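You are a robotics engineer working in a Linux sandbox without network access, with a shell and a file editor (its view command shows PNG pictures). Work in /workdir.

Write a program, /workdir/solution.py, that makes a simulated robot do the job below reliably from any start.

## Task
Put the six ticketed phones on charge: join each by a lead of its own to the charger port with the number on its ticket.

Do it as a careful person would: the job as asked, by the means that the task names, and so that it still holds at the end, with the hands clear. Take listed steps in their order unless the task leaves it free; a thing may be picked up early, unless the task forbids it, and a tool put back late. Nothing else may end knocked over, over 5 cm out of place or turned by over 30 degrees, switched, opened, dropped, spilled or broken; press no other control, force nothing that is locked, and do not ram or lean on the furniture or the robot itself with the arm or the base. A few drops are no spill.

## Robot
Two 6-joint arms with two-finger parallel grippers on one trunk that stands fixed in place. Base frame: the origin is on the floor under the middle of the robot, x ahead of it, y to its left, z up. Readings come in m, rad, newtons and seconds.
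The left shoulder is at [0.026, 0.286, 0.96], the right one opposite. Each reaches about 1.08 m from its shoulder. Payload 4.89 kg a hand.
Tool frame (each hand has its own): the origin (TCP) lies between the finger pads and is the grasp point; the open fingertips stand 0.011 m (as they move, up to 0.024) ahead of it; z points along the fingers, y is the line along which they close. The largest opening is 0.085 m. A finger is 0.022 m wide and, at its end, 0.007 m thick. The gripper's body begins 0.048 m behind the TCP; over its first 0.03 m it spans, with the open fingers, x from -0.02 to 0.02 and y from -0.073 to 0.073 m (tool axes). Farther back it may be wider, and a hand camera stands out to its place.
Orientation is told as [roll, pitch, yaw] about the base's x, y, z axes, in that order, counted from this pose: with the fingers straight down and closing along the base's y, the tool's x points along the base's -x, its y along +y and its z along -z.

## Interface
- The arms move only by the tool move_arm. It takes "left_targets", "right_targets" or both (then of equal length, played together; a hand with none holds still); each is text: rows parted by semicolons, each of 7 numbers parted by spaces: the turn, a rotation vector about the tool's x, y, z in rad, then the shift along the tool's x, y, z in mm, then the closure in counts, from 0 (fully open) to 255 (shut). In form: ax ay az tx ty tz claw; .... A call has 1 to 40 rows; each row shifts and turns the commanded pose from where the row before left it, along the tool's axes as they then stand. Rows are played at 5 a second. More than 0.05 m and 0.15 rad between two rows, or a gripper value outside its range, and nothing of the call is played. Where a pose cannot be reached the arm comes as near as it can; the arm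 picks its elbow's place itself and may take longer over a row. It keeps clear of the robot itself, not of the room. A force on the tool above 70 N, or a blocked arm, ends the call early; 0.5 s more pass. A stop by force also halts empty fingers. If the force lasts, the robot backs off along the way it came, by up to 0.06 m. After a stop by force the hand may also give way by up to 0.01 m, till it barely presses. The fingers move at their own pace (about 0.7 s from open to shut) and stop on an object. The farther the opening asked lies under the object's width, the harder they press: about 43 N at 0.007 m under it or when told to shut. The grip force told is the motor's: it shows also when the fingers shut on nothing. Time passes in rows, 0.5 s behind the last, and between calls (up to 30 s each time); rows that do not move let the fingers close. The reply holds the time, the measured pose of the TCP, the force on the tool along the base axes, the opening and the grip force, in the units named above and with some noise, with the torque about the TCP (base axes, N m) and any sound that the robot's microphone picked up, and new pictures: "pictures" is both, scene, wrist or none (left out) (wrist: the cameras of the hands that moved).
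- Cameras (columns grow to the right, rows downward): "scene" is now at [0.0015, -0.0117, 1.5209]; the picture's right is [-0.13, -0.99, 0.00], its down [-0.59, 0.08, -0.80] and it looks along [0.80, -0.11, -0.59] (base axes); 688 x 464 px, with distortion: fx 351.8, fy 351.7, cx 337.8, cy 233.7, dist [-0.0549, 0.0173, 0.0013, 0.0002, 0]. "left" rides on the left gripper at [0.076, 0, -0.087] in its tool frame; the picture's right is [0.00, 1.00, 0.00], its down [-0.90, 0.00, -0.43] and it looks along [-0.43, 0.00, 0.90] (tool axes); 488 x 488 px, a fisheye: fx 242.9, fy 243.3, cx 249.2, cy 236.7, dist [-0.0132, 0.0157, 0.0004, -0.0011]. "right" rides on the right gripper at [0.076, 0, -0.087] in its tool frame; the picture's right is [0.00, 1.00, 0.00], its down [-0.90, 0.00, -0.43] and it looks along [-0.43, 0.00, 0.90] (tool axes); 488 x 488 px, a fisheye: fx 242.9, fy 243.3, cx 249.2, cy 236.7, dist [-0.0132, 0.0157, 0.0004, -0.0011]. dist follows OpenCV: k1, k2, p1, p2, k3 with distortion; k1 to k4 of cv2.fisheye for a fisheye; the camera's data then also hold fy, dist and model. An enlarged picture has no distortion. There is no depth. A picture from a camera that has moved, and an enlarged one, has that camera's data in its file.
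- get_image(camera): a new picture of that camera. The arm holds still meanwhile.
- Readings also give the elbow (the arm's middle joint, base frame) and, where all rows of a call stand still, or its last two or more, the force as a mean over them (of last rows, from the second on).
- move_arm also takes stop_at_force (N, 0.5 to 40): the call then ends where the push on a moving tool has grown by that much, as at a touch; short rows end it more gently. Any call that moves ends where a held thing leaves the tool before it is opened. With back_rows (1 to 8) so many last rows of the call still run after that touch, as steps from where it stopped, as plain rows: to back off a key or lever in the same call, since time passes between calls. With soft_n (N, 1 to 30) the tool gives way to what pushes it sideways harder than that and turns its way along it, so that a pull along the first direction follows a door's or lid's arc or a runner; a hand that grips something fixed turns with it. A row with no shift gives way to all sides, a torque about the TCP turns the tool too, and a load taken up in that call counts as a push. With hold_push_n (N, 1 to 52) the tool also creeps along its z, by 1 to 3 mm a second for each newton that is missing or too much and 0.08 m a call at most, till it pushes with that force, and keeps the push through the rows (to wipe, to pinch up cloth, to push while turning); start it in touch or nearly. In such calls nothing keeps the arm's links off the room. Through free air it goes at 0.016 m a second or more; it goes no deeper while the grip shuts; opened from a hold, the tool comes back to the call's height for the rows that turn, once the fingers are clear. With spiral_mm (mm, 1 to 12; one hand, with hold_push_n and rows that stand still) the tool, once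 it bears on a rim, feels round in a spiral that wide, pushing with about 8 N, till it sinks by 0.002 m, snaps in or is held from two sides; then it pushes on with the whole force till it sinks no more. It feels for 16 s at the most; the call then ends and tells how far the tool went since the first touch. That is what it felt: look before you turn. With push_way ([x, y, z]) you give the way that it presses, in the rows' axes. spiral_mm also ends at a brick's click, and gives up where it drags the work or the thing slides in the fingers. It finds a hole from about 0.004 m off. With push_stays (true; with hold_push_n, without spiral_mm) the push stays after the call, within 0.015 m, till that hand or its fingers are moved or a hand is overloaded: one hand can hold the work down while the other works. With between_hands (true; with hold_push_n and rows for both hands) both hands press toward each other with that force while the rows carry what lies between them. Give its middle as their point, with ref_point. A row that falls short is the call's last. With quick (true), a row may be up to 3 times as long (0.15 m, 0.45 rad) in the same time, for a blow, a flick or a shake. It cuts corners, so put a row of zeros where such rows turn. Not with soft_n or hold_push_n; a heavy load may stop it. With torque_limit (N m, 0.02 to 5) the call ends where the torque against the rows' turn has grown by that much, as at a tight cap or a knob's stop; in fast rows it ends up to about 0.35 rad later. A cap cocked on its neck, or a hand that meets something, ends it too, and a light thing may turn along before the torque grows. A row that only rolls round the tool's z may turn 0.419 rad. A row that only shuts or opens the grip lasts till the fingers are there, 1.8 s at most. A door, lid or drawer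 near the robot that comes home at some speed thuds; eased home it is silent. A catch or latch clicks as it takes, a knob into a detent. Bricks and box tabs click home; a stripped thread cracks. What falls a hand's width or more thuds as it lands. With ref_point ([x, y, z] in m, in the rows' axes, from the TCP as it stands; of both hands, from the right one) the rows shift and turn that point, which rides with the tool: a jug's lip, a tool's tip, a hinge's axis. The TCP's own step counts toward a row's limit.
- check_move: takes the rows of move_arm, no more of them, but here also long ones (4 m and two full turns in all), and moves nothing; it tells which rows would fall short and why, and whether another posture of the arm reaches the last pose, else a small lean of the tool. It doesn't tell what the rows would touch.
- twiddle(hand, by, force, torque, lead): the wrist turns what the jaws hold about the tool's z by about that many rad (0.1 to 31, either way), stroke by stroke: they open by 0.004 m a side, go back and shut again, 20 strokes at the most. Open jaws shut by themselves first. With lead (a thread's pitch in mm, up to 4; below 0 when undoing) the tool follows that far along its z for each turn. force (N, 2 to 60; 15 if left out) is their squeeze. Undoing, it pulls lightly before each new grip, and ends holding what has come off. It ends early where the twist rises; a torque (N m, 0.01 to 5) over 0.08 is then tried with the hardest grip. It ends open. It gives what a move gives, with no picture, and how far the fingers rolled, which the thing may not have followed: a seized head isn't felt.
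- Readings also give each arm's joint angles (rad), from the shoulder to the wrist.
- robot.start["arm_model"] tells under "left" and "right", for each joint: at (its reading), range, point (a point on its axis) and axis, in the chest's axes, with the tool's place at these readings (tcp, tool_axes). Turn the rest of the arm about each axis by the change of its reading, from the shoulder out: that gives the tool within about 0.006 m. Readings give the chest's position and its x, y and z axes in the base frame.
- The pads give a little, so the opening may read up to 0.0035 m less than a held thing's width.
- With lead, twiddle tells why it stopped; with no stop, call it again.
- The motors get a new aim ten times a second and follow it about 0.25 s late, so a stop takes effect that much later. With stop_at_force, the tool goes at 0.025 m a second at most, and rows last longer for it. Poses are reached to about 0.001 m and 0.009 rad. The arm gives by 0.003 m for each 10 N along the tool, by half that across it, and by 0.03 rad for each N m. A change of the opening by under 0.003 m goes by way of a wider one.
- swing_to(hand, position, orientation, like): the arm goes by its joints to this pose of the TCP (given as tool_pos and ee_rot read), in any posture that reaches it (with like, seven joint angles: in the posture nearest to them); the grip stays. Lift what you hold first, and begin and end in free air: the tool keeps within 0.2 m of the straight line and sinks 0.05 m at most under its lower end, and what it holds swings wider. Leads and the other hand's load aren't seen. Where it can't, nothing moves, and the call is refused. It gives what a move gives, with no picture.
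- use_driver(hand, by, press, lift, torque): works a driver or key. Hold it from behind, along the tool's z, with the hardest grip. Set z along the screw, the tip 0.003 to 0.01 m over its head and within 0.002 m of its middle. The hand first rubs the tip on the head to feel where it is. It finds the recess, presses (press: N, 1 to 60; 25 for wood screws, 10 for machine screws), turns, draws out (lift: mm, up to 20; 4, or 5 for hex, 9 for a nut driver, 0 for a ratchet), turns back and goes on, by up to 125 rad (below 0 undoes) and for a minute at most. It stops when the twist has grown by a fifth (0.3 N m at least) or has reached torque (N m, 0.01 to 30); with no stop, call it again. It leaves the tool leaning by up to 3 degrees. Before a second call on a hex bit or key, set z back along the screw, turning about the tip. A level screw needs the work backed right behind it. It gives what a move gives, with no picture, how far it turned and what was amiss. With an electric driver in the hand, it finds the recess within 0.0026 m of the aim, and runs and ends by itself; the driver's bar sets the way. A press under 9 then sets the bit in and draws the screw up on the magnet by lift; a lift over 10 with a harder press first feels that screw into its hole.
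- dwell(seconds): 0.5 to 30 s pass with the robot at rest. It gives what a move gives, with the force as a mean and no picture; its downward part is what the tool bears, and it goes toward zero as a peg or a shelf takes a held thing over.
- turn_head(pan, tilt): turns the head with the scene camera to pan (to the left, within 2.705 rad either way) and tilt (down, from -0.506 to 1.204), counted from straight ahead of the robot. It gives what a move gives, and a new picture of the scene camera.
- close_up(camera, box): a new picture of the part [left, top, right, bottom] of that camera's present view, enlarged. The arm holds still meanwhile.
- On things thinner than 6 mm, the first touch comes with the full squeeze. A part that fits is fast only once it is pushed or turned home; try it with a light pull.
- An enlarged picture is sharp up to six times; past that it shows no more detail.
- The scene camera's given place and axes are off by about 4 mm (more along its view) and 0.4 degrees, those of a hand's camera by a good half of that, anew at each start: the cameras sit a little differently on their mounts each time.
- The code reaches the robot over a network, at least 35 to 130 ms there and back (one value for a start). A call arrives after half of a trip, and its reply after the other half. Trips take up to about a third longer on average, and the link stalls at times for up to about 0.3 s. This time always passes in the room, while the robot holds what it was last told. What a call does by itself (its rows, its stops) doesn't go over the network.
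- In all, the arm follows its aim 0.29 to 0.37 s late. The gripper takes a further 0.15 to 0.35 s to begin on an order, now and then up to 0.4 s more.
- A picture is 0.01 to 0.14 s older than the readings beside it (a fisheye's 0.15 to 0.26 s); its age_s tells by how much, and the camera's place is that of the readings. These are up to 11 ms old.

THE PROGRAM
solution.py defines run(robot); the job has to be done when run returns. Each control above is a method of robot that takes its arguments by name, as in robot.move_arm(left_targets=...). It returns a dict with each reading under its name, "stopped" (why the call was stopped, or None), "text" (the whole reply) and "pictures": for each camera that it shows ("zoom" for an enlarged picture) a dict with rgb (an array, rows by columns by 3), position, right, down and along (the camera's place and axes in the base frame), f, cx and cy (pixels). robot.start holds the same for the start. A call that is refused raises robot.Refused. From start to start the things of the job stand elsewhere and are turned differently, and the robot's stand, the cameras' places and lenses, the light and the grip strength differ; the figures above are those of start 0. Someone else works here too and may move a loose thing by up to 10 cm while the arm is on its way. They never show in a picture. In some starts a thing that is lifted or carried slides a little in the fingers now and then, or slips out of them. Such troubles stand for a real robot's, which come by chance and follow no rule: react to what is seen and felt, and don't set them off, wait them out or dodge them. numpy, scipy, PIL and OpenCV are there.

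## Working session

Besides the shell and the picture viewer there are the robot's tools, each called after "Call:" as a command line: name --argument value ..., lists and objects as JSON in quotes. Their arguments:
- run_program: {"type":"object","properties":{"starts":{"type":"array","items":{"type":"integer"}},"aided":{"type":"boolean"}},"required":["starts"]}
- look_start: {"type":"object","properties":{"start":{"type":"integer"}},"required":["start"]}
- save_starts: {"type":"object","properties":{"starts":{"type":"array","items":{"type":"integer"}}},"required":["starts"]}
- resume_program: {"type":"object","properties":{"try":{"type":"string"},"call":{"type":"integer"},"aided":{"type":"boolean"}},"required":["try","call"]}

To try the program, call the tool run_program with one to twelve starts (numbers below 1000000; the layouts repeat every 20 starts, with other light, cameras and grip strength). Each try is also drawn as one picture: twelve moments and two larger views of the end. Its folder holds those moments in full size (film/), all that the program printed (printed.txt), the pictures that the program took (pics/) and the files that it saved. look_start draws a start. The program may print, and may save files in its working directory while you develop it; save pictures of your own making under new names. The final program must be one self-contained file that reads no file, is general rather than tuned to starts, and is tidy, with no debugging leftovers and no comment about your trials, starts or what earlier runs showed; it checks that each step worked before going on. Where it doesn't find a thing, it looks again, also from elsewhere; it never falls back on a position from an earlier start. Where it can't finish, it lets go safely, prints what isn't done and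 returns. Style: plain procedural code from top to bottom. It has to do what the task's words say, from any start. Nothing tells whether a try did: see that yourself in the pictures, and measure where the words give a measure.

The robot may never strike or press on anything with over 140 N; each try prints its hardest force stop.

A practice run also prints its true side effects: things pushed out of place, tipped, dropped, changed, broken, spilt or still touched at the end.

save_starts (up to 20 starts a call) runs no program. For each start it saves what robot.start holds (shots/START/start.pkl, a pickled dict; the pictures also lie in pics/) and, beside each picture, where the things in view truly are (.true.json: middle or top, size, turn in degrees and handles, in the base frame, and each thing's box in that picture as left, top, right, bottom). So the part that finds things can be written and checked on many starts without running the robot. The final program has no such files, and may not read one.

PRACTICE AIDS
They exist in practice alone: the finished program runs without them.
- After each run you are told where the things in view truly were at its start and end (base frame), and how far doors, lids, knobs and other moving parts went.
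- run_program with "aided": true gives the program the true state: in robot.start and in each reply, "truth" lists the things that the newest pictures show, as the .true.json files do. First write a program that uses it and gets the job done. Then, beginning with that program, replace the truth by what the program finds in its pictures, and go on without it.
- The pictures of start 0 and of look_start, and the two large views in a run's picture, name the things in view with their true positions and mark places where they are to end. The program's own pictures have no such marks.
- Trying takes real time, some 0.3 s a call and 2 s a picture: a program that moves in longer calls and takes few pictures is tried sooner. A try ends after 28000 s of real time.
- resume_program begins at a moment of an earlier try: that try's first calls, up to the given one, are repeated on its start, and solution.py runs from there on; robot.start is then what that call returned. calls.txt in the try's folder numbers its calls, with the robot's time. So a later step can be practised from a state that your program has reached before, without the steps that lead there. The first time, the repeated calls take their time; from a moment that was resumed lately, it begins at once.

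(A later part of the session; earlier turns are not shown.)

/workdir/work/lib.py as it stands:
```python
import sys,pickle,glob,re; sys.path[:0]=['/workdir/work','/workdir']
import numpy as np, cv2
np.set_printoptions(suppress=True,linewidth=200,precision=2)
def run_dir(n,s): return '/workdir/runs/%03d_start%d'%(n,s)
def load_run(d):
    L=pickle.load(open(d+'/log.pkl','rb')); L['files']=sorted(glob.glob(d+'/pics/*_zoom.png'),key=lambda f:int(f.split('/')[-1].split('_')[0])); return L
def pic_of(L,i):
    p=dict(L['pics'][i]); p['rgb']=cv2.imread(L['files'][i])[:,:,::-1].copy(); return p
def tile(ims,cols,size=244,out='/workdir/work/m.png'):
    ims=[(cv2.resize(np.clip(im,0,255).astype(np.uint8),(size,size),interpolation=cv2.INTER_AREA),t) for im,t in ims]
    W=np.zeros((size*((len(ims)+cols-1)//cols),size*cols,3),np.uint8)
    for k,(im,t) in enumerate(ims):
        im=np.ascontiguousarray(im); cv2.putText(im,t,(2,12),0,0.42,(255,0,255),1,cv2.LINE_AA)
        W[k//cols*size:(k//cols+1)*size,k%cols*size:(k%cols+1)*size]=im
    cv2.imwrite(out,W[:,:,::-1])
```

Call:
run_program --starts '[152,159,168,192,212,199,219,193,213,188,184,204]'

```text
start 152: the program ran to its end; ended at 1853 s after 1016 calls; force stops 0; side effects: none; picture: runs/016_start152/film.png
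truly, at the start (base frame, m): white charging lead middle [0.516, 0.345, 0.742]; large white plug middle [0.612, 0.3, 0.744], turned -99.0 degrees; small white plug middle [0.619, 0.359, 0.743], turned -99.0 degrees; red charging lead middle [0.49, 0.178, 0.742]; large red plug middle [0.588, 0.139, 0.744], turned -95.0 degrees; small red plug middle [0.592, 0.198, 0.743], turned -95.0 degrees; black charging lead middle [0.509, 0.054, 0.742]; large black plug middle [0.61, 0.025, 0.744], turned -89.0 degrees; small black plug middle [0.609, 0.085, 0.743], turned -90.0 degrees; blue charging lead middle [0.519, -0.072, 0.745]; large blue plug middle [0.607, -0.015, 0.744], turned -75.0 degrees; small blue plug middle [0.622, -0.073, 0.743], turned -75.0 degrees; grey charging lead middle [0.448, -0.085, 0.742]; large grey plug middle [0.543, -0.041, 0.744], turned -82.0 degrees; small grey plug middle [0.551, -0.1, 0.743], turned -82.0 degrees; green charging lead middle [0.52, -0.228, 0.742]
truly, at the end (base frame, m): white charging lead middle [0.574, 0.181, 0.756]; large white plug middle [0.653, 0.054, 0.762], turned -90.0 degrees; small white plug middle [0.653, 0.308, 0.764], turned -90.0 degrees; red charging lead middle [0.563, 0.128, 0.753]; large red plug middle [0.653, 0.028, 0.762], turned -90.0 degrees; small red plug middle [0.653, 0.228, 0.764], turned -90.0 degrees; black charging lead middle [0.553, 0.116, 0.749]; large black plug middle [0.653, 0.08, 0.762], turned -90.0 degrees; small black plug middle [0.653, 0.149, 0.764], turned -90.0 degrees; blue charging lead middle [0.554, -0.085, 0.752]; large blue plug middle [0.653, -0.05, 0.762], turned -90.0 degrees; small blue plug middle [0.653, -0.118, 0.764], turned -90.0 degrees; grey charging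 lead middle [0.53, -0.173, 0.749]; large grey plug middle [0.591, -0.155, 0.747], turned -82.0 degrees; small grey plug middle [0.652, -0.197, 0.764], turned -90.0 degrees; green charging lead middle [0.574, -0.151, 0.759]
Not done: the large plug of the grey lead is not home in its socket.

start 159: the program ran to its end; ended at 884 s after 531 calls; force stops 0; side effects: none; picture: runs/016_start159/film.png
truly, at the start (base frame, m): white charging lead middle [0.508, 0.211, 0.742]; large white plug middle [0.598, 0.157, 0.744], turned -105.0 degrees; small white plug middle [0.612, 0.215, 0.743], turned -105.0 degrees; red charging lead middle [0.564, 0.151, 0.743]; large red plug middle [0.64, 0.077, 0.744], turned -114.0 degrees; small red plug middle [0.663, 0.133, 0.743], turned -114.0 degrees; black charging lead middle [0.541, 0.011, 0.743]; large black plug middle [0.617, -0.046, 0.745], turned -102.0 degrees; small black plug middle [0.653, 0.003, 0.743], turned -108.0 degrees; blue charging lead middle [0.548, -0.078, 0.743]; large blue plug middle [0.649, -0.1, 0.744], turned -118.0 degrees; small blue plug middle [0.623, -0.153, 0.743], turned -120.0 degrees; grey charging lead middle [0.472, -0.196, 0.741]; large grey plug middle [0.564, -0.145, 0.744], turned -78.0 degrees; small grey plug middle [0.576, -0.204, 0.743], turned -78.0 degrees; green charging lead middle [0.551, -0.275, 0.742]
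truly, at the end (base frame, m): white charging lead middle [0.625, 0.082, 0.753]; large white plug middle [0.703, -0.046, 0.763], turned -91.0 degrees; small white plug middle [0.703, 0.208, 0.764], turned -90.0 degrees; red charging lead middle [0.613, 0.031, 0.751]; large red plug middle [0.703, -0.072, 0.762], turned -90.0 degrees; small red plug middle [0.703, 0.127, 0.764], turned -90.0 degrees; black charging lead middle [0.612, -0.015, 0.75]; large black plug middle [0.703, -0.02, 0.762], turned -90.0 degrees; small black plug middle [0.703, 0.049, 0.764], turned -90.0 degrees; blue charging lead middle [0.624, -0.137, 0.75]; large blue plug middle [0.703, -0.15, 0.762], turned -90.0 degrees; small blue plug middle [0.703, -0.217, 0.764], turned -91.0 degrees; grey charging lead middle [0.613, -0.199, 0.751]; large grey plug middle [0.703, -0.098, 0.762], turned -90.0 degrees; small grey plug middle [0.703, -0.298, 0.764], turned -90.0 degrees; green charging lead middle [0.624, -0.25, 0.753]

start 168: the program ran to its end; ended at 1026 s after 605 calls; force stops 0; side effects: none; picture: runs/016_start168/film.png
truly, at the start (base frame, m): white charging lead middle [0.597, 0.213, 0.743]; large white plug middle [0.703, 0.215, 0.744], turned -72.0 degrees; small white plug middle [0.683, 0.273, 0.743], turned -74.0 degrees; red charging lead middle [0.595, 0.16, 0.743]; large red plug middle [0.688, 0.109, 0.744], turned -102.0 degrees; small red plug middle [0.698, 0.169, 0.744], turned -102.0 degrees; black charging lead middle [0.591, -0.032, 0.743]; large black plug middle [0.696, 0.011, 0.744], turned -55.0 degrees; small black plug middle [0.64, 0.053, 0.743], turned -50.0 degrees; blue charging lead middle [0.59, -0.058, 0.743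]; large blue plug middle [0.694, -0.045, 0.745], turned -94.0 degrees; small blue plug middle [0.685, -0.103, 0.743], turned -99.0 degrees; grey charging lead middle [0.547, -0.233, 0.742]; large grey plug middle [0.641, -0.186, 0.744], turned -80.0 degrees; small grey plug middle [0.651, -0.245, 0.743], turned -80.0 degrees; green charging lead middle [0.618, -0.356, 0.742]
truly, at the end (base frame, m): white charging lead middle [0.696, 0.134, 0.759]; large white plug middle [0.753, 0.004, 0.762], turned -90.0 degrees; small white plug middle [0.753, 0.258, 0.764], turned -90.0 degrees; red charging lead middle [0.699, 0.075, 0.758]; large red plug middle [0.753, -0.022, 0.762], turned -90.0 degrees; small red plug middle [0.75, 0.177, 0.763], turned -85.0 degrees; black charging lead middle [0.669, 0.026, 0.748]; large black plug middle [0.753, 0.03, 0.762], turned -90.0 degrees; small black plug middle [0.752, 0.099, 0.763], turned -90.0 degrees; blue charging lead middle [0.667, -0.096, 0.75]; large blue plug middle [0.753, -0.1, 0.762], turned -90.0 degrees; small blue plug middle [0.753, -0.167, 0.764], turned -90.0 degrees; grey charging lead middle [0.663, -0.148, 0.751]; large grey plug middle [0.753, -0.048, 0.762], turned -90.0 degrees; small grey plug middle [0.753, -0.247, 0.764], turned -90.0 degrees; green charging lead middle [0.674, -0.201, 0.754]
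Not done: the small plug of the red lead is not home in its socket.

start 192: the program ran to its end; ended at 969 s after 576 calls; force stops 0; side effects: none; picture: runs/016_start192/film.png
truly, at the start (base frame, m): white charging lead middle [0.516, 0.345, 0.742]; large white plug middle [0.612, 0.3, 0.744], turned -99.0 degrees; small white plug middle [0.619, 0.359, 0.743], turned -99.0 degrees; red charging lead middle [0.49, 0.178, 0.742]; large red plug middle [0.588, 0.139, 0.744], turned -95.0 degrees; small red plug middle [0.592, 0.198, 0.743], turned -95.0 degrees; black charging lead middle [0.509, 0.054, 0.742]; large black plug middle [0.61, 0.025, 0.744], turned -89.0 degrees; small black plug middle [0.609, 0.085, 0.743], turned -90.0 degrees; blue charging lead middle [0.519, -0.072, 0.745]; large blue plug middle [0.607, -0.015, 0.744], turned -75.0 degrees; small blue plug middle [0.622, -0.073, 0.743], turned -75.0 degrees; grey charging lead middle [0.448, -0.085, 0.742]; large grey plug middle [0.543, -0.041, 0.744], turned -82.0 degrees; small grey plug middle [0.551, -0.1, 0.743], turned -82.0 degrees; green charging lead middle [0.52, -0.228, 0.742]
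truly, at the end (base frame, m): white charging lead middle [0.575, 0.181, 0.756]; large white plug middle [0.653, 0.054, 0.762], turned -90.0 degrees; small white plug middle [0.653, 0.308, 0.764], turned -90.0 degrees; red charging lead middle [0.562, 0.128, 0.752]; large red plug middle [0.653, 0.028, 0.762], turned -90.0 degrees; small red plug middle [0.652, 0.227, 0.764], turned -90.0 degrees; black charging lead middle [0.554, 0.117, 0.75]; large black plug middle [0.653, 0.08, 0.762], turned -90.0 degrees; small black plug middle [0.653, 0.148, 0.764], turned -90.0 degrees; blue charging lead middle [0.555, -0.095, 0.748]; large blue plug middle [0.653, -0.05, 0.762], turned -89.0 degrees; small blue plug middle [0.652, -0.118, 0.763], turned -90.0 degrees; grey charging lead middle [0.563, -0.096, 0.752]; large grey plug middle [0.653, 0.002, 0.762], turned -90.0 degrees; small grey plug middle [0.653, -0.198, 0.764], turned -90.0 degrees; green charging lead middle [0.574, -0.149, 0.755]

start 212: the program ran to its end; ended at 873 s after 519 calls; force stops 0; side effects: none; picture: runs/016_start212/film.png
truly, at the start (base frame, m): white charging lead middle [0.516, 0.345, 0.742]; large white plug middle [0.612, 0.3, 0.744], turned -99.0 degrees; small white plug middle [0.619, 0.359, 0.743], turned -99.0 degrees; red charging lead middle [0.49, 0.178, 0.742]; large red plug middle [0.588, 0.139, 0.744], turned -95.0 degrees; small red plug middle [0.592, 0.198, 0.743], turned -95.0 degrees; black charging lead middle [0.509, 0.054, 0.742]; large black plug middle [0.61, 0.025, 0.744], turned -89.0 degrees; small black plug middle [0.609, 0.085, 0.743], turned -90.0 degrees; blue charging lead middle [0.519, -0.072, 0.745]; large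 blue plug middle [0.607, -0.015, 0.744], turned -75.0 degrees; small blue plug middle [0.622, -0.073, 0.743], turned -75.0 degrees; grey charging lead middle [0.448, -0.085, 0.742]; large grey plug middle [0.543, -0.041, 0.744], turned -82.0 degrees; small grey plug middle [0.551, -0.1, 0.743], turned -82.0 degrees; green charging lead middle [0.52, -0.228, 0.742]
truly, at the end (base frame, m): white charging lead middle [0.574, 0.179, 0.755]; large white plug middle [0.653, 0.054, 0.762], turned -90.0 degrees; small white plug middle [0.653, 0.307, 0.764], turned -89.0 degrees; red charging lead middle [0.562, 0.127, 0.752]; large red plug middle [0.653, 0.028, 0.762], turned -90.0 degrees; small red plug middle [0.653, 0.227, 0.764], turned -89.0 degrees; black charging lead middle [0.554, 0.117, 0.75]; large black plug middle [0.653, 0.08, 0.762], turned -90.0 degrees; small black plug middle [0.653, 0.148, 0.764], turned -90.0 degrees; blue charging lead middle [0.557, -0.098, 0.75]; large blue plug middle [0.653, -0.05, 0.762], turned -90.0 degrees; small blue plug middle [0.653, -0.118, 0.764], turned -90.0 degrees; grey charging lead middle [0.563, -0.099, 0.752]; large grey plug middle [0.653, 0.002, 0.762], turned -90.0 degrees; small grey plug middle [0.653, -0.199, 0.764], turned -90.0 degrees; green charging lead middle [0.574, -0.152, 0.756]

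start 199: the program ran to its end; ended at 899 s after 517 calls; force stops 0; side effects: none; picture: runs/016_start199/film.png
truly, at the start (base frame, m): white charging lead middle [0.508, 0.212, 0.742]; large white plug middle [0.598, 0.157, 0.744], turned -104.0 degrees; small white plug middle [0.612, 0.216, 0.743], turned -105.0 degrees; red charging lead middle [0.564, 0.151, 0.743]; large red plug middle [0.64, 0.077, 0.744], turned -114.0 degrees; small red plug middle [0.663, 0.133, 0.743], turned -114.0 degrees; black charging lead middle [0.541, 0.011, 0.743]; large black plug middle [0.617, -0.046, 0.745], turned -102.0 degrees; small black plug middle [0.653, 0.003, 0.743], turned -108.0 degrees; blue charging lead middle [0.548, -0.078, 0.743]; large blue plug middle [0.649, -0.1, 0.744], turned -118.0 degrees; small blue plug middle [0.623, -0.153, 0.743], turned -120.0 degrees; grey charging lead middle [0.472, -0.196, 0.741]; large grey plug middle [0.564, -0.145, 0.744], turned -78.0 degrees; small grey plug middle [0.576, -0.204, 0.743], turned -78.0 degrees; green charging lead middle [0.551, -0.275, 0.742]
truly, at the end (base frame, m): white charging lead middle [0.625, 0.082, 0.753]; large white plug middle [0.703, -0.046, 0.763], turned -91.0 degrees; small white plug middle [0.703, 0.208, 0.764], turned -90.0 degrees; red charging lead middle [0.613, 0.03, 0.751]; large red plug middle [0.703, -0.072, 0.762], turned -90.0 degrees; small red plug middle [0.703, 0.127, 0.764], turned -90.0 degrees; black charging lead middle [0.613, -0.019, 0.75]; large black plug middle [0.703, -0.02, 0.762], turned -90.0 degrees; small black plug middle [0.703, 0.047, 0.764], turned -89.0 degrees; blue charging lead middle [0.623, -0.138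, 0.75]; large blue plug middle [0.703, -0.15, 0.762], turned -90.0 degrees; small blue plug middle [0.703, -0.217, 0.764], turned -90.0 degrees; grey charging lead middle [0.613, -0.199, 0.751]; large grey plug middle [0.703, -0.098, 0.762], turned -90.0 degrees; small grey plug middle [0.703, -0.298, 0.764], turned -90.0 degrees; green charging lead middle [0.624, -0.251, 0.754]

start 219: the program ran to its end; ended at 988 s after 573 calls; force stops 0; side effects: none; picture: runs/016_start219/film.png
truly, at the start (base frame, m): white charging lead middle [0.508, 0.211, 0.742]; large white plug middle [0.598, 0.157, 0.744], turned -105.0 degrees; small white plug middle [0.612, 0.215, 0.743], turned -105.0 degrees; red charging lead middle [0.564, 0.151, 0.743]; large red plug middle [0.64, 0.077, 0.744], turned -114.0 degrees; small red plug middle [0.663, 0.133, 0.743], turned -114.0 degrees; black charging lead middle [0.541, 0.011, 0.743]; large black plug middle [0.617, -0.046, 0.745], turned -102.0 degrees; small black plug middle [0.653, 0.003, 0.743], turned -108.0 degrees; blue charging lead middle [0.548, -0.078, 0.743]; large blue plug middle [0.649, -0.1, 0.744], turned -118.0 degrees; small blue plug middle [0.623, -0.153, 0.743], turned -120.0 degrees; grey charging lead middle [0.472, -0.196, 0.741]; large grey plug middle [0.564, -0.145, 0.744], turned -78.0 degrees; small grey plug middle [0.576, -0.204, 0.743], turned -78.0 degrees; green charging lead middle [0.551, -0.275, 0.742]
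truly, at the end (base frame, m): white charging lead middle [0.625, 0.079, 0.752]; large white plug middle [0.703, -0.046, 0.763], turned -91.0 degrees; small white plug middle [0.703, 0.207, 0.764], turned -90.0 degrees; red charging lead middle [0.613, 0.032, 0.752]; large red plug middle [0.703, -0.072, 0.762], turned -90.0 degrees; small red plug middle [0.703, 0.128, 0.764], turned -90.0 degrees; black charging lead middle [0.613, -0.017, 0.75]; large black plug middle [0.703, -0.02, 0.762], turned -90.0 degrees; small black plug middle [0.703, 0.048, 0.764], turned -90.0 degrees; blue charging lead middle [0.624, -0.138, 0.751]; large blue plug middle [0.703, -0.15, 0.762], turned -90.0 degrees; small blue plug middle [0.703, -0.218, 0.764], turned -90.0 degrees; grey charging lead middle [0.613, -0.199, 0.751]; large grey plug middle [0.703, -0.098, 0.762], turned -90.0 degrees; small grey plug middle [0.703, -0.298, 0.764], turned -90.0 degrees; green charging lead middle [0.624, -0.249, 0.754]

start 193: the program ran to its end; ended at 1216 s after 652 calls; force stops 0; side effects: none; picture: runs/016_start193/film.png
truly, at the start (base frame, m): white charging lead middle [0.605, 0.264, 0.742]; large white plug middle [0.704, 0.265, 0.744], turned -70.0 degrees; small white plug middle [0.697, 0.326, 0.743], turned -65.0 degrees; red charging lead middle [0.605, 0.171, 0.742]; large red plug middle [0.71, 0.14, 0.744], turned -94.0 degrees; small red plug middle [0.701, 0.196, 0.743], turned -90.0 degrees; black charging lead middle [0.654, 0.024, 0.743]; large black plug middle [0.759, 0.039, 0.744], turned -65.0 degrees; small black plug middle [0.733, 0.092, 0.743], turned -62.0 degrees; blue charging lead middle [0.632, -0.04, 0.743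]; large blue plug middle [0.728, -0.011, 0.745], turned -93.0 degrees; small blue plug middle [0.737, -0.069, 0.743], turned -90.0 degrees; grey charging lead middle [0.567, -0.099, 0.741]; large grey plug middle [0.66, -0.048, 0.744], turned -79.0 degrees; small grey plug middle [0.671, -0.107, 0.743], turned -78.0 degrees; green charging lead middle [0.672, -0.269, 0.742]
truly, at the end (base frame, m): white charging lead middle [0.724, 0.179, 0.753]; large white plug middle [0.803, 0.054, 0.762], turned -90.0 degrees; small white plug middle [0.802, 0.307, 0.764], turned -89.0 degrees; red charging lead middle [0.713, 0.128, 0.751]; large red plug middle [0.803, 0.028, 0.762], turned -90.0 degrees; small red plug middle [0.803, 0.227, 0.764], turned -90.0 degrees; black charging lead middle [0.729, 0.064, 0.751]; large black plug middle [0.803, 0.08, 0.762], turned -90.0 degrees; small black plug middle [0.803, 0.148, 0.764], turned -90.0 degrees; blue charging lead middle [0.713, -0.056, 0.751]; large blue plug middle [0.803, -0.051, 0.762], turned -87.0 degrees; small blue plug middle [0.803, -0.118, 0.764], turned -90.0 degrees; grey charging lead middle [0.713, -0.099, 0.751]; large grey plug middle [0.802, 0.002, 0.762], turned -90.0 degrees; small grey plug middle [0.803, -0.198, 0.764], turned -90.0 degrees; green charging lead middle [0.724, -0.149, 0.754]

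start 213: the program ran to its end; ended at 905 s after 515 calls; force stops 0; side effects: none; picture: runs/016_start213/film.png
truly, at the start (base frame, m): white charging lead middle [0.605, 0.264, 0.742]; large white plug middle [0.704, 0.265, 0.744], turned -70.0 degrees; small white plug middle [0.697, 0.326, 0.743], turned -65.0 degrees; red charging lead middle [0.605, 0.171, 0.742]; large red plug middle [0.71, 0.14, 0.744], turned -94.0 degrees; small red plug middle [0.701, 0.196, 0.743], turned -90.0 degrees; black charging lead middle [0.654, 0.024, 0.743]; large black plug middle [0.759, 0.039, 0.744], turned -65.0 degrees; small black plug middle [0.733, 0.092, 0.743], turned -62.0 degrees; blue charging lead middle [0.632, -0.04, 0.743]; large blue plug middle [0.728, -0.011, 0.745], turned -93.0 degrees; small blue plug middle [0.737, -0.069, 0.743], turned -90.0 degrees; grey charging lead middle [0.567, -0.099, 0.741]; large grey plug middle [0.66, -0.048, 0.744], turned -79.0 degrees; small grey plug middle [0.671, -0.107, 0.743], turned -78.0 degrees; green charging lead middle [0.672, -0.269, 0.742]
truly, at the end (base frame, m): white charging lead middle [0.725, 0.181, 0.754]; large white plug middle [0.803, 0.054, 0.762], turned -90.0 degrees; small white plug middle [0.803, 0.308, 0.764], turned -90.0 degrees; red charging lead middle [0.713, 0.127, 0.75]; large red plug middle [0.803, 0.028, 0.761], turned -90.0 degrees; small red plug middle [0.803, 0.227, 0.764], turned -90.0 degrees; black charging lead middle [0.729, 0.064, 0.75]; large black plug middle [0.803, 0.08, 0.761], turned -90.0 degrees; small black plug middle [0.803, 0.148, 0.764], turned -90.0 degrees; blue charging lead middle [0.712, -0.053, 0.75]; large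 blue plug middle [0.803, -0.05, 0.762], turned -90.0 degrees; small blue plug middle [0.802, -0.117, 0.764], turned -91.0 degrees; grey charging lead middle [0.713, -0.099, 0.75]; large grey plug middle [0.802, 0.002, 0.762], turned -90.0 degrees; small grey plug middle [0.803, -0.198, 0.764], turned -90.0 degrees; green charging lead middle [0.724, -0.15, 0.754]

start 188: the program ran to its end; ended at 916 s after 556 calls; force stops 0; side effects: none; picture: runs/016_start188/film.png
truly, at the start (base frame, m): white charging lead middle [0.597, 0.213, 0.743]; large white plug middle [0.703, 0.215, 0.744], turned -72.0 degrees; small white plug middle [0.683, 0.273, 0.743], turned -74.0 degrees; red charging lead middle [0.595, 0.16, 0.743]; large red plug middle [0.688, 0.109, 0.744], turned -101.0 degrees; small red plug middle [0.698, 0.169, 0.744], turned -102.0 degrees; black charging lead middle [0.591, -0.032, 0.743]; large black plug middle [0.696, 0.011, 0.744], turned -55.0 degrees; small black plug middle [0.64, 0.054, 0.743], turned -50.0 degrees; blue charging lead middle [0.59, -0.058, 0.743]; large blue plug middle [0.694, -0.044, 0.745], turned -94.0 degrees; small blue plug middle [0.685, -0.103, 0.743], turned -99.0 degrees; grey charging lead middle [0.547, -0.233, 0.742]; large grey plug middle [0.641, -0.185, 0.744], turned -80.0 degrees; small grey plug middle [0.651, -0.245, 0.743], turned -80.0 degrees; green charging lead middle [0.618, -0.356, 0.742]
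truly, at the end (base frame, m): white charging lead middle [0.686, 0.134, 0.759]; large white plug middle [0.753, 0.005, 0.762], turned -90.0 degrees; small white plug middle [0.753, 0.257, 0.764], turned -89.0 degrees; red charging lead middle [0.687, 0.068, 0.755]; large red plug middle [0.753, -0.021, 0.762], turned -90.0 degrees; small red plug middle [0.752, 0.177, 0.764], turned -89.0 degrees; black charging lead middle [0.672, 0.022, 0.749]; large black plug middle [0.753, 0.03, 0.762], turned -90.0 degrees; small black plug middle [0.753, 0.098, 0.763], turned -90.0 degrees; blue charging lead middle [0.664, -0.1, 0.751]; large blue plug middle [0.753, -0.099, 0.762], turned -90.0 degrees; small blue plug middle [0.753, -0.167, 0.764], turned -90.0 degrees; grey charging lead middle [0.663, -0.145, 0.751]; large grey plug middle [0.753, -0.047, 0.762], turned -90.0 degrees; small grey plug middle [0.753, -0.246, 0.764], turned -92.0 degrees; green charging lead middle [0.674, -0.199, 0.753]

start 184: the program ran to its end; ended at 1020 s after 606 calls; force stops 0; side effects: none; picture: runs/016_start184/film.png
truly, at the start (base frame, m): white charging lead middle [0.506, 0.223, 0.74]; large white plug middle [0.607, 0.193, 0.744], turned -90.0 degrees; small white plug middle [0.606, 0.253, 0.743], turned -90.0 degrees; red charging lead middle [0.61, 0.235, 0.745]; large red plug middle [0.7, 0.181, 0.744], turned -105.0 degrees; small red plug middle [0.714, 0.24, 0.743], turned -105.0 degrees; black charging lead middle [0.57, 0.02, 0.742]; large black plug middle [0.673, 0.039, 0.744], turned -61.0 degrees; small black plug middle [0.646, 0.093, 0.743], turned -64.0 degrees; blue charging lead middle [0.593, -0.043, 0.744];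 large blue plug middle [0.699, -0.029, 0.744], turned -96.0 degrees; small blue plug middle [0.686, -0.087, 0.743], turned -100.0 degrees; grey charging lead middle [0.614, -0.162, 0.742]; large grey plug middle [0.715, -0.131, 0.744], turned -89.0 degrees; small grey plug middle [0.714, -0.191, 0.743], turned -89.0 degrees; green charging lead middle [0.548, -0.315, 0.742]
truly, at the end (base frame, m): white charging lead middle [0.697, 0.181, 0.76]; large white plug middle [0.753, 0.054, 0.762], turned 90.0 degrees; small white plug middle [0.753, 0.307, 0.764], turned 90.0 degrees; red charging lead middle [0.664, 0.12, 0.753]; large red plug middle [0.753, 0.028, 0.761], turned -90.0 degrees; small red plug middle [0.753, 0.227, 0.764], turned -90.0 degrees; black charging lead middle [0.653, 0.112, 0.75]; large black plug middle [0.753, 0.08, 0.761], turned -90.0 degrees; small black plug middle [0.753, 0.148, 0.764], turned -90.0 degrees; blue charging lead middle [0.654, -0.087, 0.75]; large blue plug middle [0.753, -0.05, 0.762], turned -90.0 degrees; small blue plug middle [0.753, -0.118, 0.764], turned -90.0 degrees; grey charging lead middle [0.663, -0.099, 0.752]; large grey plug middle [0.753, 0.002, 0.762], turned -90.0 degrees; small grey plug middle [0.753, -0.199, 0.764], turned -90.0 degrees; green charging lead middle [0.674, -0.152, 0.755]

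start 204: the program ran to its end; ended at 938 s after 556 calls; force stops 0; side effects: none; picture: runs/016_start204/film.png
truly, at the start (base frame, m): white charging lead middle [0.506, 0.223, 0.74]; large white plug middle [0.607, 0.193, 0.744], turned -90.0 degrees; small white plug middle [0.606, 0.253, 0.743], turned -90.0 degrees; red charging lead middle [0.61, 0.235, 0.745]; large red plug middle [0.7, 0.181, 0.744], turned -105.0 degrees; small red plug middle [0.714, 0.24, 0.743], turned -105.0 degrees; black charging lead middle [0.57, 0.02, 0.742]; large black plug middle [0.673, 0.039, 0.744], turned -61.0 degrees; small black plug middle [0.646, 0.093, 0.743], turned -64.0 degrees; blue charging lead middle [0.593, -0.043, 0.744]; large blue plug middle [0.699, -0.029, 0.744], turned -96.0 degrees; small blue plug middle [0.686, -0.087, 0.743], turned -100.0 degrees; grey charging lead middle [0.614, -0.162, 0.742]; large grey plug middle [0.715, -0.131, 0.744], turned -89.0 degrees; small grey plug middle [0.714, -0.191, 0.743], turned -89.0 degrees; green charging lead middle [0.548, -0.315, 0.742]
truly, at the end (base frame, m): white charging lead middle [0.675, 0.177, 0.753]; large white plug middle [0.753, 0.054, 0.762], turned -90.0 degrees; small white plug middle [0.752, 0.306, 0.764], turned -87.0 degrees; red charging lead middle [0.668, 0.137, 0.75]; large red plug middle [0.753, 0.028, 0.762], turned -90.0 degrees; small red plug middle [0.753, 0.228, 0.764], turned -90.0 degrees; black charging lead middle [0.654, 0.11, 0.748]; large black plug middle [0.753, 0.08, 0.762], turned -90.0 degrees; small black plug middle [0.753, 0.147, 0.763], turned -90.0 degrees; blue charging lead middle [0.654, -0.087, 0.75]; large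 blue plug middle [0.753, -0.05, 0.762], turned -90.0 degrees; small blue plug middle [0.753, -0.118, 0.764], turned -90.0 degrees; grey charging lead middle [0.663, -0.099, 0.753]; large grey plug middle [0.753, 0.002, 0.762], turned -90.0 degrees; small grey plug middle [0.753, -0.198, 0.764], turned -90.0 degrees; green charging lead middle [0.674, -0.152, 0.756]
```

```bash
cd /workdir && python3 work/odd.py 16 152 168 193 184 204 188
```

```text
== 152 t 1849 grips 42 pushes 67 snaps 11
352 grey L [-97 -84] 0.62 s-5 l4 t0 c17 cov0 | 403 NEWSPOT grey large [-118. -187.5 0. ] | 403 grey L [ -38 -173] -0.05 s-5 l4 t0 c17 cov0 | 645 grey L [ -82 -172] -0.42 s-28 l1 t0 c24 cov0 | o5.3 | 767 NEWSPOT grey large [ -72. -169.5 0. ] | 767 grey L [ -96 -197] -0.39 s-10 l4 t0 c21 cov0 | o16.5 | 1731 SLIP phone black 10.83 5.84 | o5.7 | 1749 SLIP phone grey 38.01 3.45 | o6.0 | 1764 SLIP phone blue 40.50 0.13 | o5.3 | 1781 SEAT 137 grey small 0.19 8.63 8.89 -18.33 | 1792 SEAT 139 blue small 0.20 9.12 9.77 17.57 | 1802 SEAT 140 blue small 0.95 0.50 1.16 0.00 | o5.5 | 1836 SEAT 147 black small 0.97 9.00 10.02 0.00
== 168 t 1021 grips 29 pushes 13 snaps 12
o0.0 | 450 NEWSPOT black large [-60. 103.3 0. ] | 450 black L [-21 97] 0.78 s-11 l1 t0 c15 cov0 | o0.0 | 554 blue L [-22 -76] -0.93 s-11 l1 t0 c15 cov0 | 843 SLIP phone red 37.10 -3.82 | o4.6 | 853 STOP | 858 SLIP phone black 28.34 3.95 | o5.5 | 877 SLIP phone blue 22.69 2.80 | o6.0 | 894 SEAT 95 blue small 0.57 11.59 11.75 5.35 | 921 SEAT 103 black small 0.58 9.97 11.94 -15.28 | 933 SEAT 104 black small 0.53 -1.08 0.89 -5.35 | o5.7 | 958 SEAT 106 black small 0.81 0.07 2.04 0.76 | o2.5 | 967 STOP | 973 SEAT 107 black small 0.62 -0.46 1.51 -3.06 | 975 SEAT 108 red small 0.49 -3.37 -2.70 14.51 | 984 SEAT 109 red small 0.97 1.39 2.07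 19.86 | o4.8 | 992 STOP | 1001 SEAT 110 red small 0.98 2.22 2.89 11.46 | o4.9 | 1009 STOP | 1020 SEAT 111 red small 0.98 2.70 3.38 6.88
== 193 t 1210 grips 34 pushes 13 snaps 13
294 grey L [-155 -54 ] 0.76 s-5 l4 t0 c17 cov0 | 368 blue L [-53 39] 0.85 s-5 l4 t0 c17 cov0 | 568 search blue large | 581 blue L [-49 41] 0.44 s-53 l0 t0 c36 cov0 | o2.9 | 593 ['pop'] | 613 SEAT 65 black large 0.56 7.27 8.77 21.39 | 626 blue L [-51 15] 0.32 s-5 l4 t0 c16 cov0 | 658 black L [-17 30] 0.81 s-12 l1 t0 c16 cov0 | o0.0 | o0.0 | 693 black L [-17 31] 0.79 s-10 l4 t0 c19 cov0 | o0.3 | 710 black L [-17 31] 0.81 s-20 l1 t0 c20 cov0 | 1082 SLIP phone green 32.98 -1.28 | o5.9 | 1102 SLIP phone white 7.14 4.13 | o5.5 | 1117 SLIP phone red 33.70 -4.53 | o5.4 | 1141 SEAT 118 red small 0.35 11.46 12.99 -9.93 | 1152 SEAT 119 red small 0.88 -0.50 1.03 0.76 | o5.5 | 1172 SEAT 120 red small 0.90 -0.50 1.03 0.00 | 1173 SEAT 121 white small 0.96 4.50 6.39 0.76 | 1190 SEAT 123 green small 0.37 12.13 12.98 -19.10
== 184 t 1015 grips 29 pushes 12 snaps 12
624 white s [-76 248] 0.97 s-35 l0 t0 c53 cov0 | o2.4 | o16.5 | 671 NEWSPOT white large [-46. 267.7 0. ] | 671 white L [-25 237] 0.54 s-68 l0 t0 c44 cov0 | o0.8 | 690 NEWSPOT white large [-46. 267.7 0. ] | 690 white L [-25 237 ] 0.54 s-77 l0 t0 c48 cov0 | o1.3 | 865 SLIP phone red 24.55 -4.11 | o5.7 | 879 SLIP phone white 17.31 3.12 | o5.3 | 897 SLIP phone grey 6.99 -0.11 | o5.7 | 911 SEAT 96 grey small 0.97 7.33 7.74 -0.76 | 920 SEAT 97 grey small 0.85 0.59 1.01 -3.82 | o5.7 | 959 SEAT 107 red small 0.61 11.36 12.16 -5.35 | 968 SEAT 108 red small 0.99 2.83 3.63 0.00 | o5.5 | 989 SEAT 110 white small 0.72 10.80 11.63 -3.06 | 998 SEAT 111 white small 0.96 3.00 3.83 0.00 | o5.5
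== 204 t 932 grips 26 pushes 12 snaps 12
631 white s [-75 248] 0.98 s-35 l0 t0 c45 cov0 | o2.7 | 799 SLIP phone black 33.89 -2.08 | o5.6 | 815 SLIP phone red 34.07 1.58 | o5.4 | 831 SLIP phone white 21.74 -2.26 | o5.8 | 846 SEAT 93 white large 0.99 2.18 1.18 -5.35 | o5.5 | 868 SEAT 96 black small 0.19 4.20 5.74 22.92 | 878 SEAT 97 black small 0.90 -0.18 1.36 0.00 | o5.7 | 896 SEAT 98 black small 0.94 -0.32 1.21 0.00 | 898 SEAT 99 red small 0.20 6.88 6.88 14.51 | 909 SEAT 101 white small 0.57 7.05 7.02 -6.88
== 188 t 911 grips 28 pushes 12 snaps 12
o0.0 | 444 NEWSPOT black large [-58. 101.3 0. ] | 444 black L [-21 90] 0.74 s-5 l4 t0 c14 cov0 | o0.1 | 461 black L [-20 87] 0.83 s-11 l1 t0 c15 cov0 | 796 SLIP phone grey 29.87 5.87 | o5.6 | 810 SLIP phone green 37.05 -3.76 | o5.7 | 829 SLIP phone white 29.06 1.67 | o5.8 | 848 SEAT 93 black small 0.93 1.11 2.92 3.06 | o5.9 | 865 SEAT 94 black small 0.86 -0.41 1.40 0.76 | 869 SEAT 96 white small 0.43 11.72 12.39 9.17 | 884 SEAT 98 green small 0.20 6.38 7.40 19.10 | 896 SEAT 100 grey small 0.45 11.37 12.28 10.70
```

```bash
cd /workdir && for s in 152 159 168 192 212 199 219 193 213 188 184 204; do echo == $s; awk '/^SLIP phone/{f=1} f' runs/016_start$s/log.txt | grep -E "^SLIP|^PHONE|^EMPTY|pop|^SEAT.* small" | awk '{ if ($1=="SEAT") printf "%s:%s/%s/%s ", $3,$5,$7,$8; else if ($1=="mv") printf "POP "; else printf "[%s] ", $0 } END {print ""}'; done
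```

```text
== 152
[SLIP phone black 10.83 5.84] [SLIP phone grey 38.01 3.45] [SLIP phone blue 40.50 0.13] green:0.96/0.32/-0.76 grey:0.19/8.89/-18.33 [PHONE grey 36.00] grey:0.92/0.27/-0.76 blue:0.20/9.77/17.57 [PHONE blue 38.00] blue:0.95/1.16/0.00 blue:0.94/0.16/0.00 black:0.97/10.02/0.00 [PHONE black 16.00] black:0.86/0.68/1.53 red:0.91/0.00/0.76 white:0.88/0.33/0.76 
== 159
[SLIP phone green 24.21 -0.03] [SLIP phone red 22.74 0.61] [SLIP phone blue 37.59 -3.08] green:0.57/11.32/-7.64 [PHONE green 24.00] green:0.98/0.18/-1.53 grey:0.90/0.08/-0.76 blue:0.20/7.01/18.33 [PHONE blue 36.00] blue:0.95/0.25/-1.53 black:0.90/0.02/-2.29 red:0.61/10.84/-5.35 [PHONE red 20.00] red:0.98/0.34/0.00 white:0.95/-0.33/0.76 
== 168
[SLIP phone red 37.10 -3.82] [SLIP phone black 28.34 3.95] [SLIP phone blue 22.69 2.80] green:0.95/-0.17/-0.76 grey:0.92/0.11/-1.53 blue:0.57/11.75/5.35 [PHONE blue 22.00] blue:0.95/0.48/0.00 black:0.58/11.94/-15.28 [PHONE black 68.00] black:0.53/0.89/-5.35 [EMPTY 105 black small 0.08] black:0.81/2.04/0.76 black:0.62/1.51/-3.06 red:0.49/-2.70/14.51 [PHONE red 16.00] red:0.97/2.07/19.86 red:0.98/2.89/11.46 red:0.98/3.38/6.88 white:0.92/0.02/0.76 
== 192
[SLIP phone green 37.36 0.46] [SLIP phone blue 23.37 -1.65] [SLIP phone red 9.01 3.40] black:0.85/0.82/0.00 red:0.99/8.67/-0.76 [PHONE red 16.00] red:0.98/0.32/0.00 white:0.89/0.33/0.76 green:0.19/7.76/-19.86 [PHONE green 36.00] green:0.98/0.24/-3.06 grey:0.92/-0.36/-1.53 blue:0.57/11.29/6.88 [PHONE blue 20.00] blue:0.96/0.82/0.76 
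== 212
[SLIP phone grey 24.51 1.45] [SLIP phone white 37.04 -2.96] [SLIP phone red 13.48 -4.13] black:0.89/0.01/3.82 red:0.72/8.84/-3.06 [PHONE red 16.00] red:0.97/0.25/0.76 white:0.20/5.05/18.33 [PHONE white 34.00] white:0.92/0.37/0.76 green:0.94/-0.00/-0.76 grey:0.58/11.70/5.35 [PHONE grey 22.00] grey:0.65/6.59/3.82 [EMPTY 97 grey small 0.04] grey:0.96/0.01/-1.53 blue:0.94/-0.15/-0.76 
== 199
[SLIP phone black 25.46 -4.98] [SLIP phone red 16.73 -3.87] [SLIP phone blue 24.27 2.73] green:0.85/0.45/-4.58 grey:0.83/-0.32/-6.88 blue:0.56/11.53/5.35 [PHONE blue 24.00] blue:0.90/0.25/-1.53 black:0.62/12.00/-6.88 [PHONE black 24.00] black:0.87/0.89/-0.76 red:0.71/10.39/-4.58 [PHONE red 16.00] red:0.99/0.50/0.76 white:0.93/-0.31/0.76 
== 219
[SLIP phone green 39.49 -5.07] [SLIP phone black 29.46 4.65] [SLIP phone white 31.36 -4.38] black:0.38/11.06/16.04 [PHONE black 28.00] black:0.96/3.86/0.76 black:0.83/0.29/1.53 red:0.96/-0.00/0.00 white:0.36/11.36/-17.57 [PHONE white 30.00] white:0.94/0.12/0.76 green:0.20/9.84/19.10 [PHONE green 38.00] green:0.98/0.67/-2.29 grey:0.94/-0.04/-0.76 blue:0.94/0.00/-1.53 
== 193
[SLIP phone green 32.98 -1.28] [SLIP phone white 7.14 4.13] [SLIP phone red 33.70 -4.53] black:0.81/-0.27/6.88 red:0.35/12.99/-9.93 [PHONE red 30.00] red:0.88/1.03/0.76 red:0.90/1.03/0.00 white:0.96/6.39/0.76 [PHONE white 16.00] white:0.84/0.45/6.11 green:0.37/12.98/-19.10 [PHONE green 30.00] green:0.98/0.69/-0.76 grey:0.96/0.29/-0.76 blue:0.92/-0.00/0.00 
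== 213
[SLIP phone blue 40.35 -4.32] [SLIP phone red 30.62 1.76] [SLIP phone green 9.45 -1.26] green:0.99/8.49/0.00 [PHONE green 16.00] green:0.97/0.51/-0.76 grey:0.92/-0.05/-0.76 blue:0.19/8.92/13.75 [PHONE blue 38.00] blue:0.94/0.24/-2.29 black:0.88/0.34/0.00 red:0.39/12.12/18.33 [PHONE red 28.00] red:0.98/0.65/0.00 white:0.87/-0.00/0.00 
== 188
[SLIP phone grey 29.87 5.87] [SLIP phone green 37.05 -3.76] [SLIP phone white 29.06 1.67] black:0.93/2.92/3.06 black:0.86/1.40/0.76 red:0.97/0.35/1.53 white:0.43/12.39/9.17 [PHONE white 30.00] white:0.96/0.29/1.53 green:0.20/7.40/19.10 [PHONE green 34.00] green:0.91/0.01/-3.82 grey:0.45/12.28/10.70 [PHONE grey 26.00] grey:0.91/0.98/-2.29 blue:0.85/-0.26/-5.35 
== 184
[SLIP phone red 24.55 -4.11] [SLIP phone white 17.31 3.12] [SLIP phone grey 6.99 -0.11] green:0.85/0.16/-0.76 grey:0.97/7.74/-0.76 [PHONE grey 16.00] grey:0.85/1.01/-3.82 grey:0.86/0.57/-6.88 blue:0.86/-0.15/-0.76 black:0.91/-0.43/2.29 red:0.61/12.16/-5.35 [PHONE red 22.00] red:0.99/3.63/0.00 red:0.98/0.13/1.53 white:0.72/11.63/-3.06 [PHONE white 16.00] white:0.96/3.83/0.00 white:0.94/-0.17/-0.76 
== 204
[SLIP phone black 33.89 -2.08] [SLIP phone red 34.07 1.58] [SLIP phone white 21.74 -2.26] black:0.19/5.74/22.92 [PHONE black 32.00] black:0.90/1.36/0.00 black:0.94/1.21/0.00 red:0.20/6.88/14.51 [PHONE red 32.00] red:0.98/0.15/0.00 white:0.57/7.02/-6.88 [PHONE white 22.00] white:0.95/0.78/3.06 green:0.88/0.66/-0.76 grey:0.94/0.28/-0.76 blue:0.94/-0.35/0.00 
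```

```bash
cd /workdir && awk '$1=="mv"{t=$3} t>640 && t<900 && $1!="mv"{print t, $0}' runs/016_start152/log.txt | cut -c1-150 | head -60; cat work/show.py
```

```text
645.50 GRIP grey large right [ -82.7  -172.38] -0.42 s-28 l1 t0 c24 cov0
651.40 pinch [0.57 0.54 0.59]
652.90 opening 5.30 39.40
670.00 GRIP grey small right [ -56.04 -183.3 ] -0.44 s-5 l1 t1 c0 cov0
676.10 pinch [-0.71  0.47 -0.31]
677.50 opening 12.30 42.50
683.70 gap [13.08 -0.1   0.27]
687.70 gap [-1.95 -0.45  0.56]
692.90 SEAT 75 grey small 0.92 -0.27 0.00 -0.76
698.70 GRIP grey large right [-107.78 -229.77] -1.13 s-6 l3 t1 c0 cov0
704.50 pinch [ 0.5  -0.94 -0.41]
705.90 opening 15.90 42.70
719.40 gap [15.46  0.47 -0.63]
723.50 gap [ 1.36 -0.3  -1.55]
727.10 gap [15.55  0.08 -2.41]
731.10 gap [ 1.52 -0.39 -1.52]
733.80 gap [14.88 -0.12  1.18]
737.80 gap [13.5  -0.48  1.66]
739.90 gap [14.91 -0.1  -4.02]
744.00 gap [ 1.92 -0.66 -1.92]
767.20 NEWSPOT grey large [ -72.  -169.5    0. ]
767.20 GRIP grey large right [ -96.02 -197.92] -0.39 s-10 l4 t0 c21 cov0
772.90 pinch [ 0.58  0.12 -0.11]
774.50 opening 16.50 43.20
788.90 GRIP grey large right [ -67.88 -171.59] 0.16 s-5 l3 t1 c0 cov0
794.40 pinch [ 1.08 -1.07  0.49]
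795.70 opening 16.00 42.60
806.80 gap [15.43 -0.44 -0.4 ]
810.90 gap [ 1.83 -0.59 -1.13]
813.50 gap [15.93 -1.62 -0.4 ]
817.60 gap [ 2.56 -0.78 -1.44]
820.00 gap [14.79  1.59 -1.31]
824.10 gap [ 2.76  0.2  -1.24]
826.70 gap [14.54  0.41  2.99]
830.80 gap [13.76  0.76  4.06]
851.40 GRIP grey large right [ -70.59 -170.29] 0.01 s-5 l3 t1 c0 cov0
856.80 pinch [0.75 0.09 0.49]
858.10 opening 15.90 42.60
868.30 gap [16.4  -0.56 -1.3 ]
872.30 gap [ 2.17 -0.79 -2.44]
874.80 gap [15.07 -0.29 -2.29]
878.80 gap [ 2.23 -0.62 -2.91]
882.20 gap [15.56 -0.44  0.93]
886.20 gap [ 2.22 -0.66 -1.84]
889.70 gap [15.05  0.   -4.39]
893.70 gap [ 2.28 -0.16 -2.4 ]
# show.py RUN START kinds(comma)|all [first last [cols size]] ; first/last = picture index, or with a 't' prefix robot time
from lib import *
d=run_dir(int(sys.argv[1]),int(sys.argv[2])); L=load_run(d); kinds=sys.argv[3].split(',')
T=[float(l.split()[1]) for l in open(d+'/calls.txt') if 'close_up' in l]
args=sys.argv[4:]+['0','999','7','244'][len(sys.argv)-4:]
a,b=[int(np.searchsorted(T,float(x[1:]))) if x[0]=='t' else int(x) for x in args[:2]]; cols,size=int(args[2]),int(args[3])
ims=[];done=set()
for e in L['events']:
    if (e[0] in kinds or kinds==['all']) and isinstance(e[1],int) and a<=e[1]<=b and e[1] not in done:
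        done.add(e[1]); ims.append((pic_of(L,e[1])['rgb'],'%d t%d %s %s'%(e[1],T[e[1]],e[0],' '.join(x for x in e[2:4] if isinstance(x,str)))))
tile(ims,cols,size); print(len(ims))
```

```bash
cd /workdir && python3 work/show.py 16 152 all t640 t900 5 320; awk '$1=="mv"{t=$3} t>715 && t<750 {print $0}' runs/016_start152/log.txt | cut -c1-150
```

```text
18
  mv r 717.00 [-0.75 -1.23  0.89] [ 2.01 -2.99  5.85] [0.2, 0.5, -0.2] 15.90 c0.0 g42.9  
  mv r 718.50 [-0.15  0.56 -0.09] [ 1.99 -4.   -3.14] [0.5, 0.0, -0.6] 15.90 c0.0 g42.4  
  mv r 719.40 [-0.08 -0.03 -0.17] [ 1.74 -3.5  -2.75] [0.8, -0.9, -0.6] 15.90 c0.0 g42.8  
gap [15.46  0.47 -0.63]
  mv r 722.00 [14.43  0.78  0.95] [ 6.56 14.92 -4.47] [-19.6, -1.4, 5.9] 15.90 c0.0 g42.5  
  mv r 723.50 [-5.88  0.83  0.83] [ 6.56 14.92 -4.47] [-19.7, -2.5, 7.2] 15.90 c0.0 g43.1  
gap [ 1.36 -0.3  -1.55]
  mv r 725.20 [-0.85  1.36  0.53] [1.53 0.94 0.59] [-0.2, -0.1, 0.2] 15.90 c0.0 g42.6  
  mv r 726.10 [ 0.15  0.96 -0.09] [ 2.   -0.   -0.15] [0.2, 0.5, 0.8] 15.90 c0.0 g43.3  
  mv r 727.10 [ 0.04  0.51 -0.25] [ 1.6  -0.   -0.12] [-1.2, -0.6, -0.3] 15.90 c0.0 g42.7  
gap [15.55  0.08 -2.41]
  mv r 729.60 [14.53  1.03 -1.01] [ 6.34 21.   -1.18] [-19.8, -1.6, 2.3] 15.90 c0.0 g42.7  
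  mv r 731.10 [-5.94  0.99 -1.01] [ 6.34 21.   -1.18] [-20.6, -2.1, 2.7] 15.90 c0.0 g42.9  
gap [ 1.52 -0.39 -1.52]
  mv r 732.90 [ 0.55  0.72 -0.31] [-2.67  3.   -1.1 ] [-0.4, -0.1, -0.1] 15.90 c0.0 g42.9  
  mv r 733.80 [ 0.55  0.06 -0.19] [-2.   -3.   -2.15] [0.1, -0.3, 0.4] 15.90 c0.0 g42.8  
gap [14.88 -0.12  1.18]
  mv r 736.30 [ 2.24  0.45 -0.45] [  2.51  16.59 -13.73] [-19.7, -5.6, 3.7] 15.90 c0.0 g42.4  
  mv r 737.80 [-5.91  0.43 -0.56] [  2.51  16.59 -13.73] [-20.5, -5.1, 4.0] 15.90 c0.0 g42.8  
gap [13.5  -0.48  1.66]
  mv r 739.00 [0.55 0.25 0.24] [ 2.41 -1.4   4.28] [-0.6, 1.1, 0.1] 15.90 c0.0 g43.2  
  mv r 739.90 [ 0.55  0.16 -0.39] [ 2.   -2.    3.85] [0.4, -1.3, -0.6] 15.90 c0.0 g43.0  
gap [14.91 -0.1  -4.02]
  mv r 742.40 [13.84  0.73 -2.21] [ 2.59 19.4   1.05] [-19.0, -1.6, -0.1] 15.90 c0.0 g43.4  
  mv r 744.00 [-5.6   0.71 -2.32] [ 2.59 21.4   1.04] [-19.3, -2.1, 0.2] 15.90 c0.0 g43.5  
gap [ 1.92 -0.66 -1.92]
  mv r 745.50 [ 0.35  1.35 -0.02] [ 2.6  -1.6   1.08] [0.0, 0.1, 0.7] 15.90 c0.0 g42.6  
```

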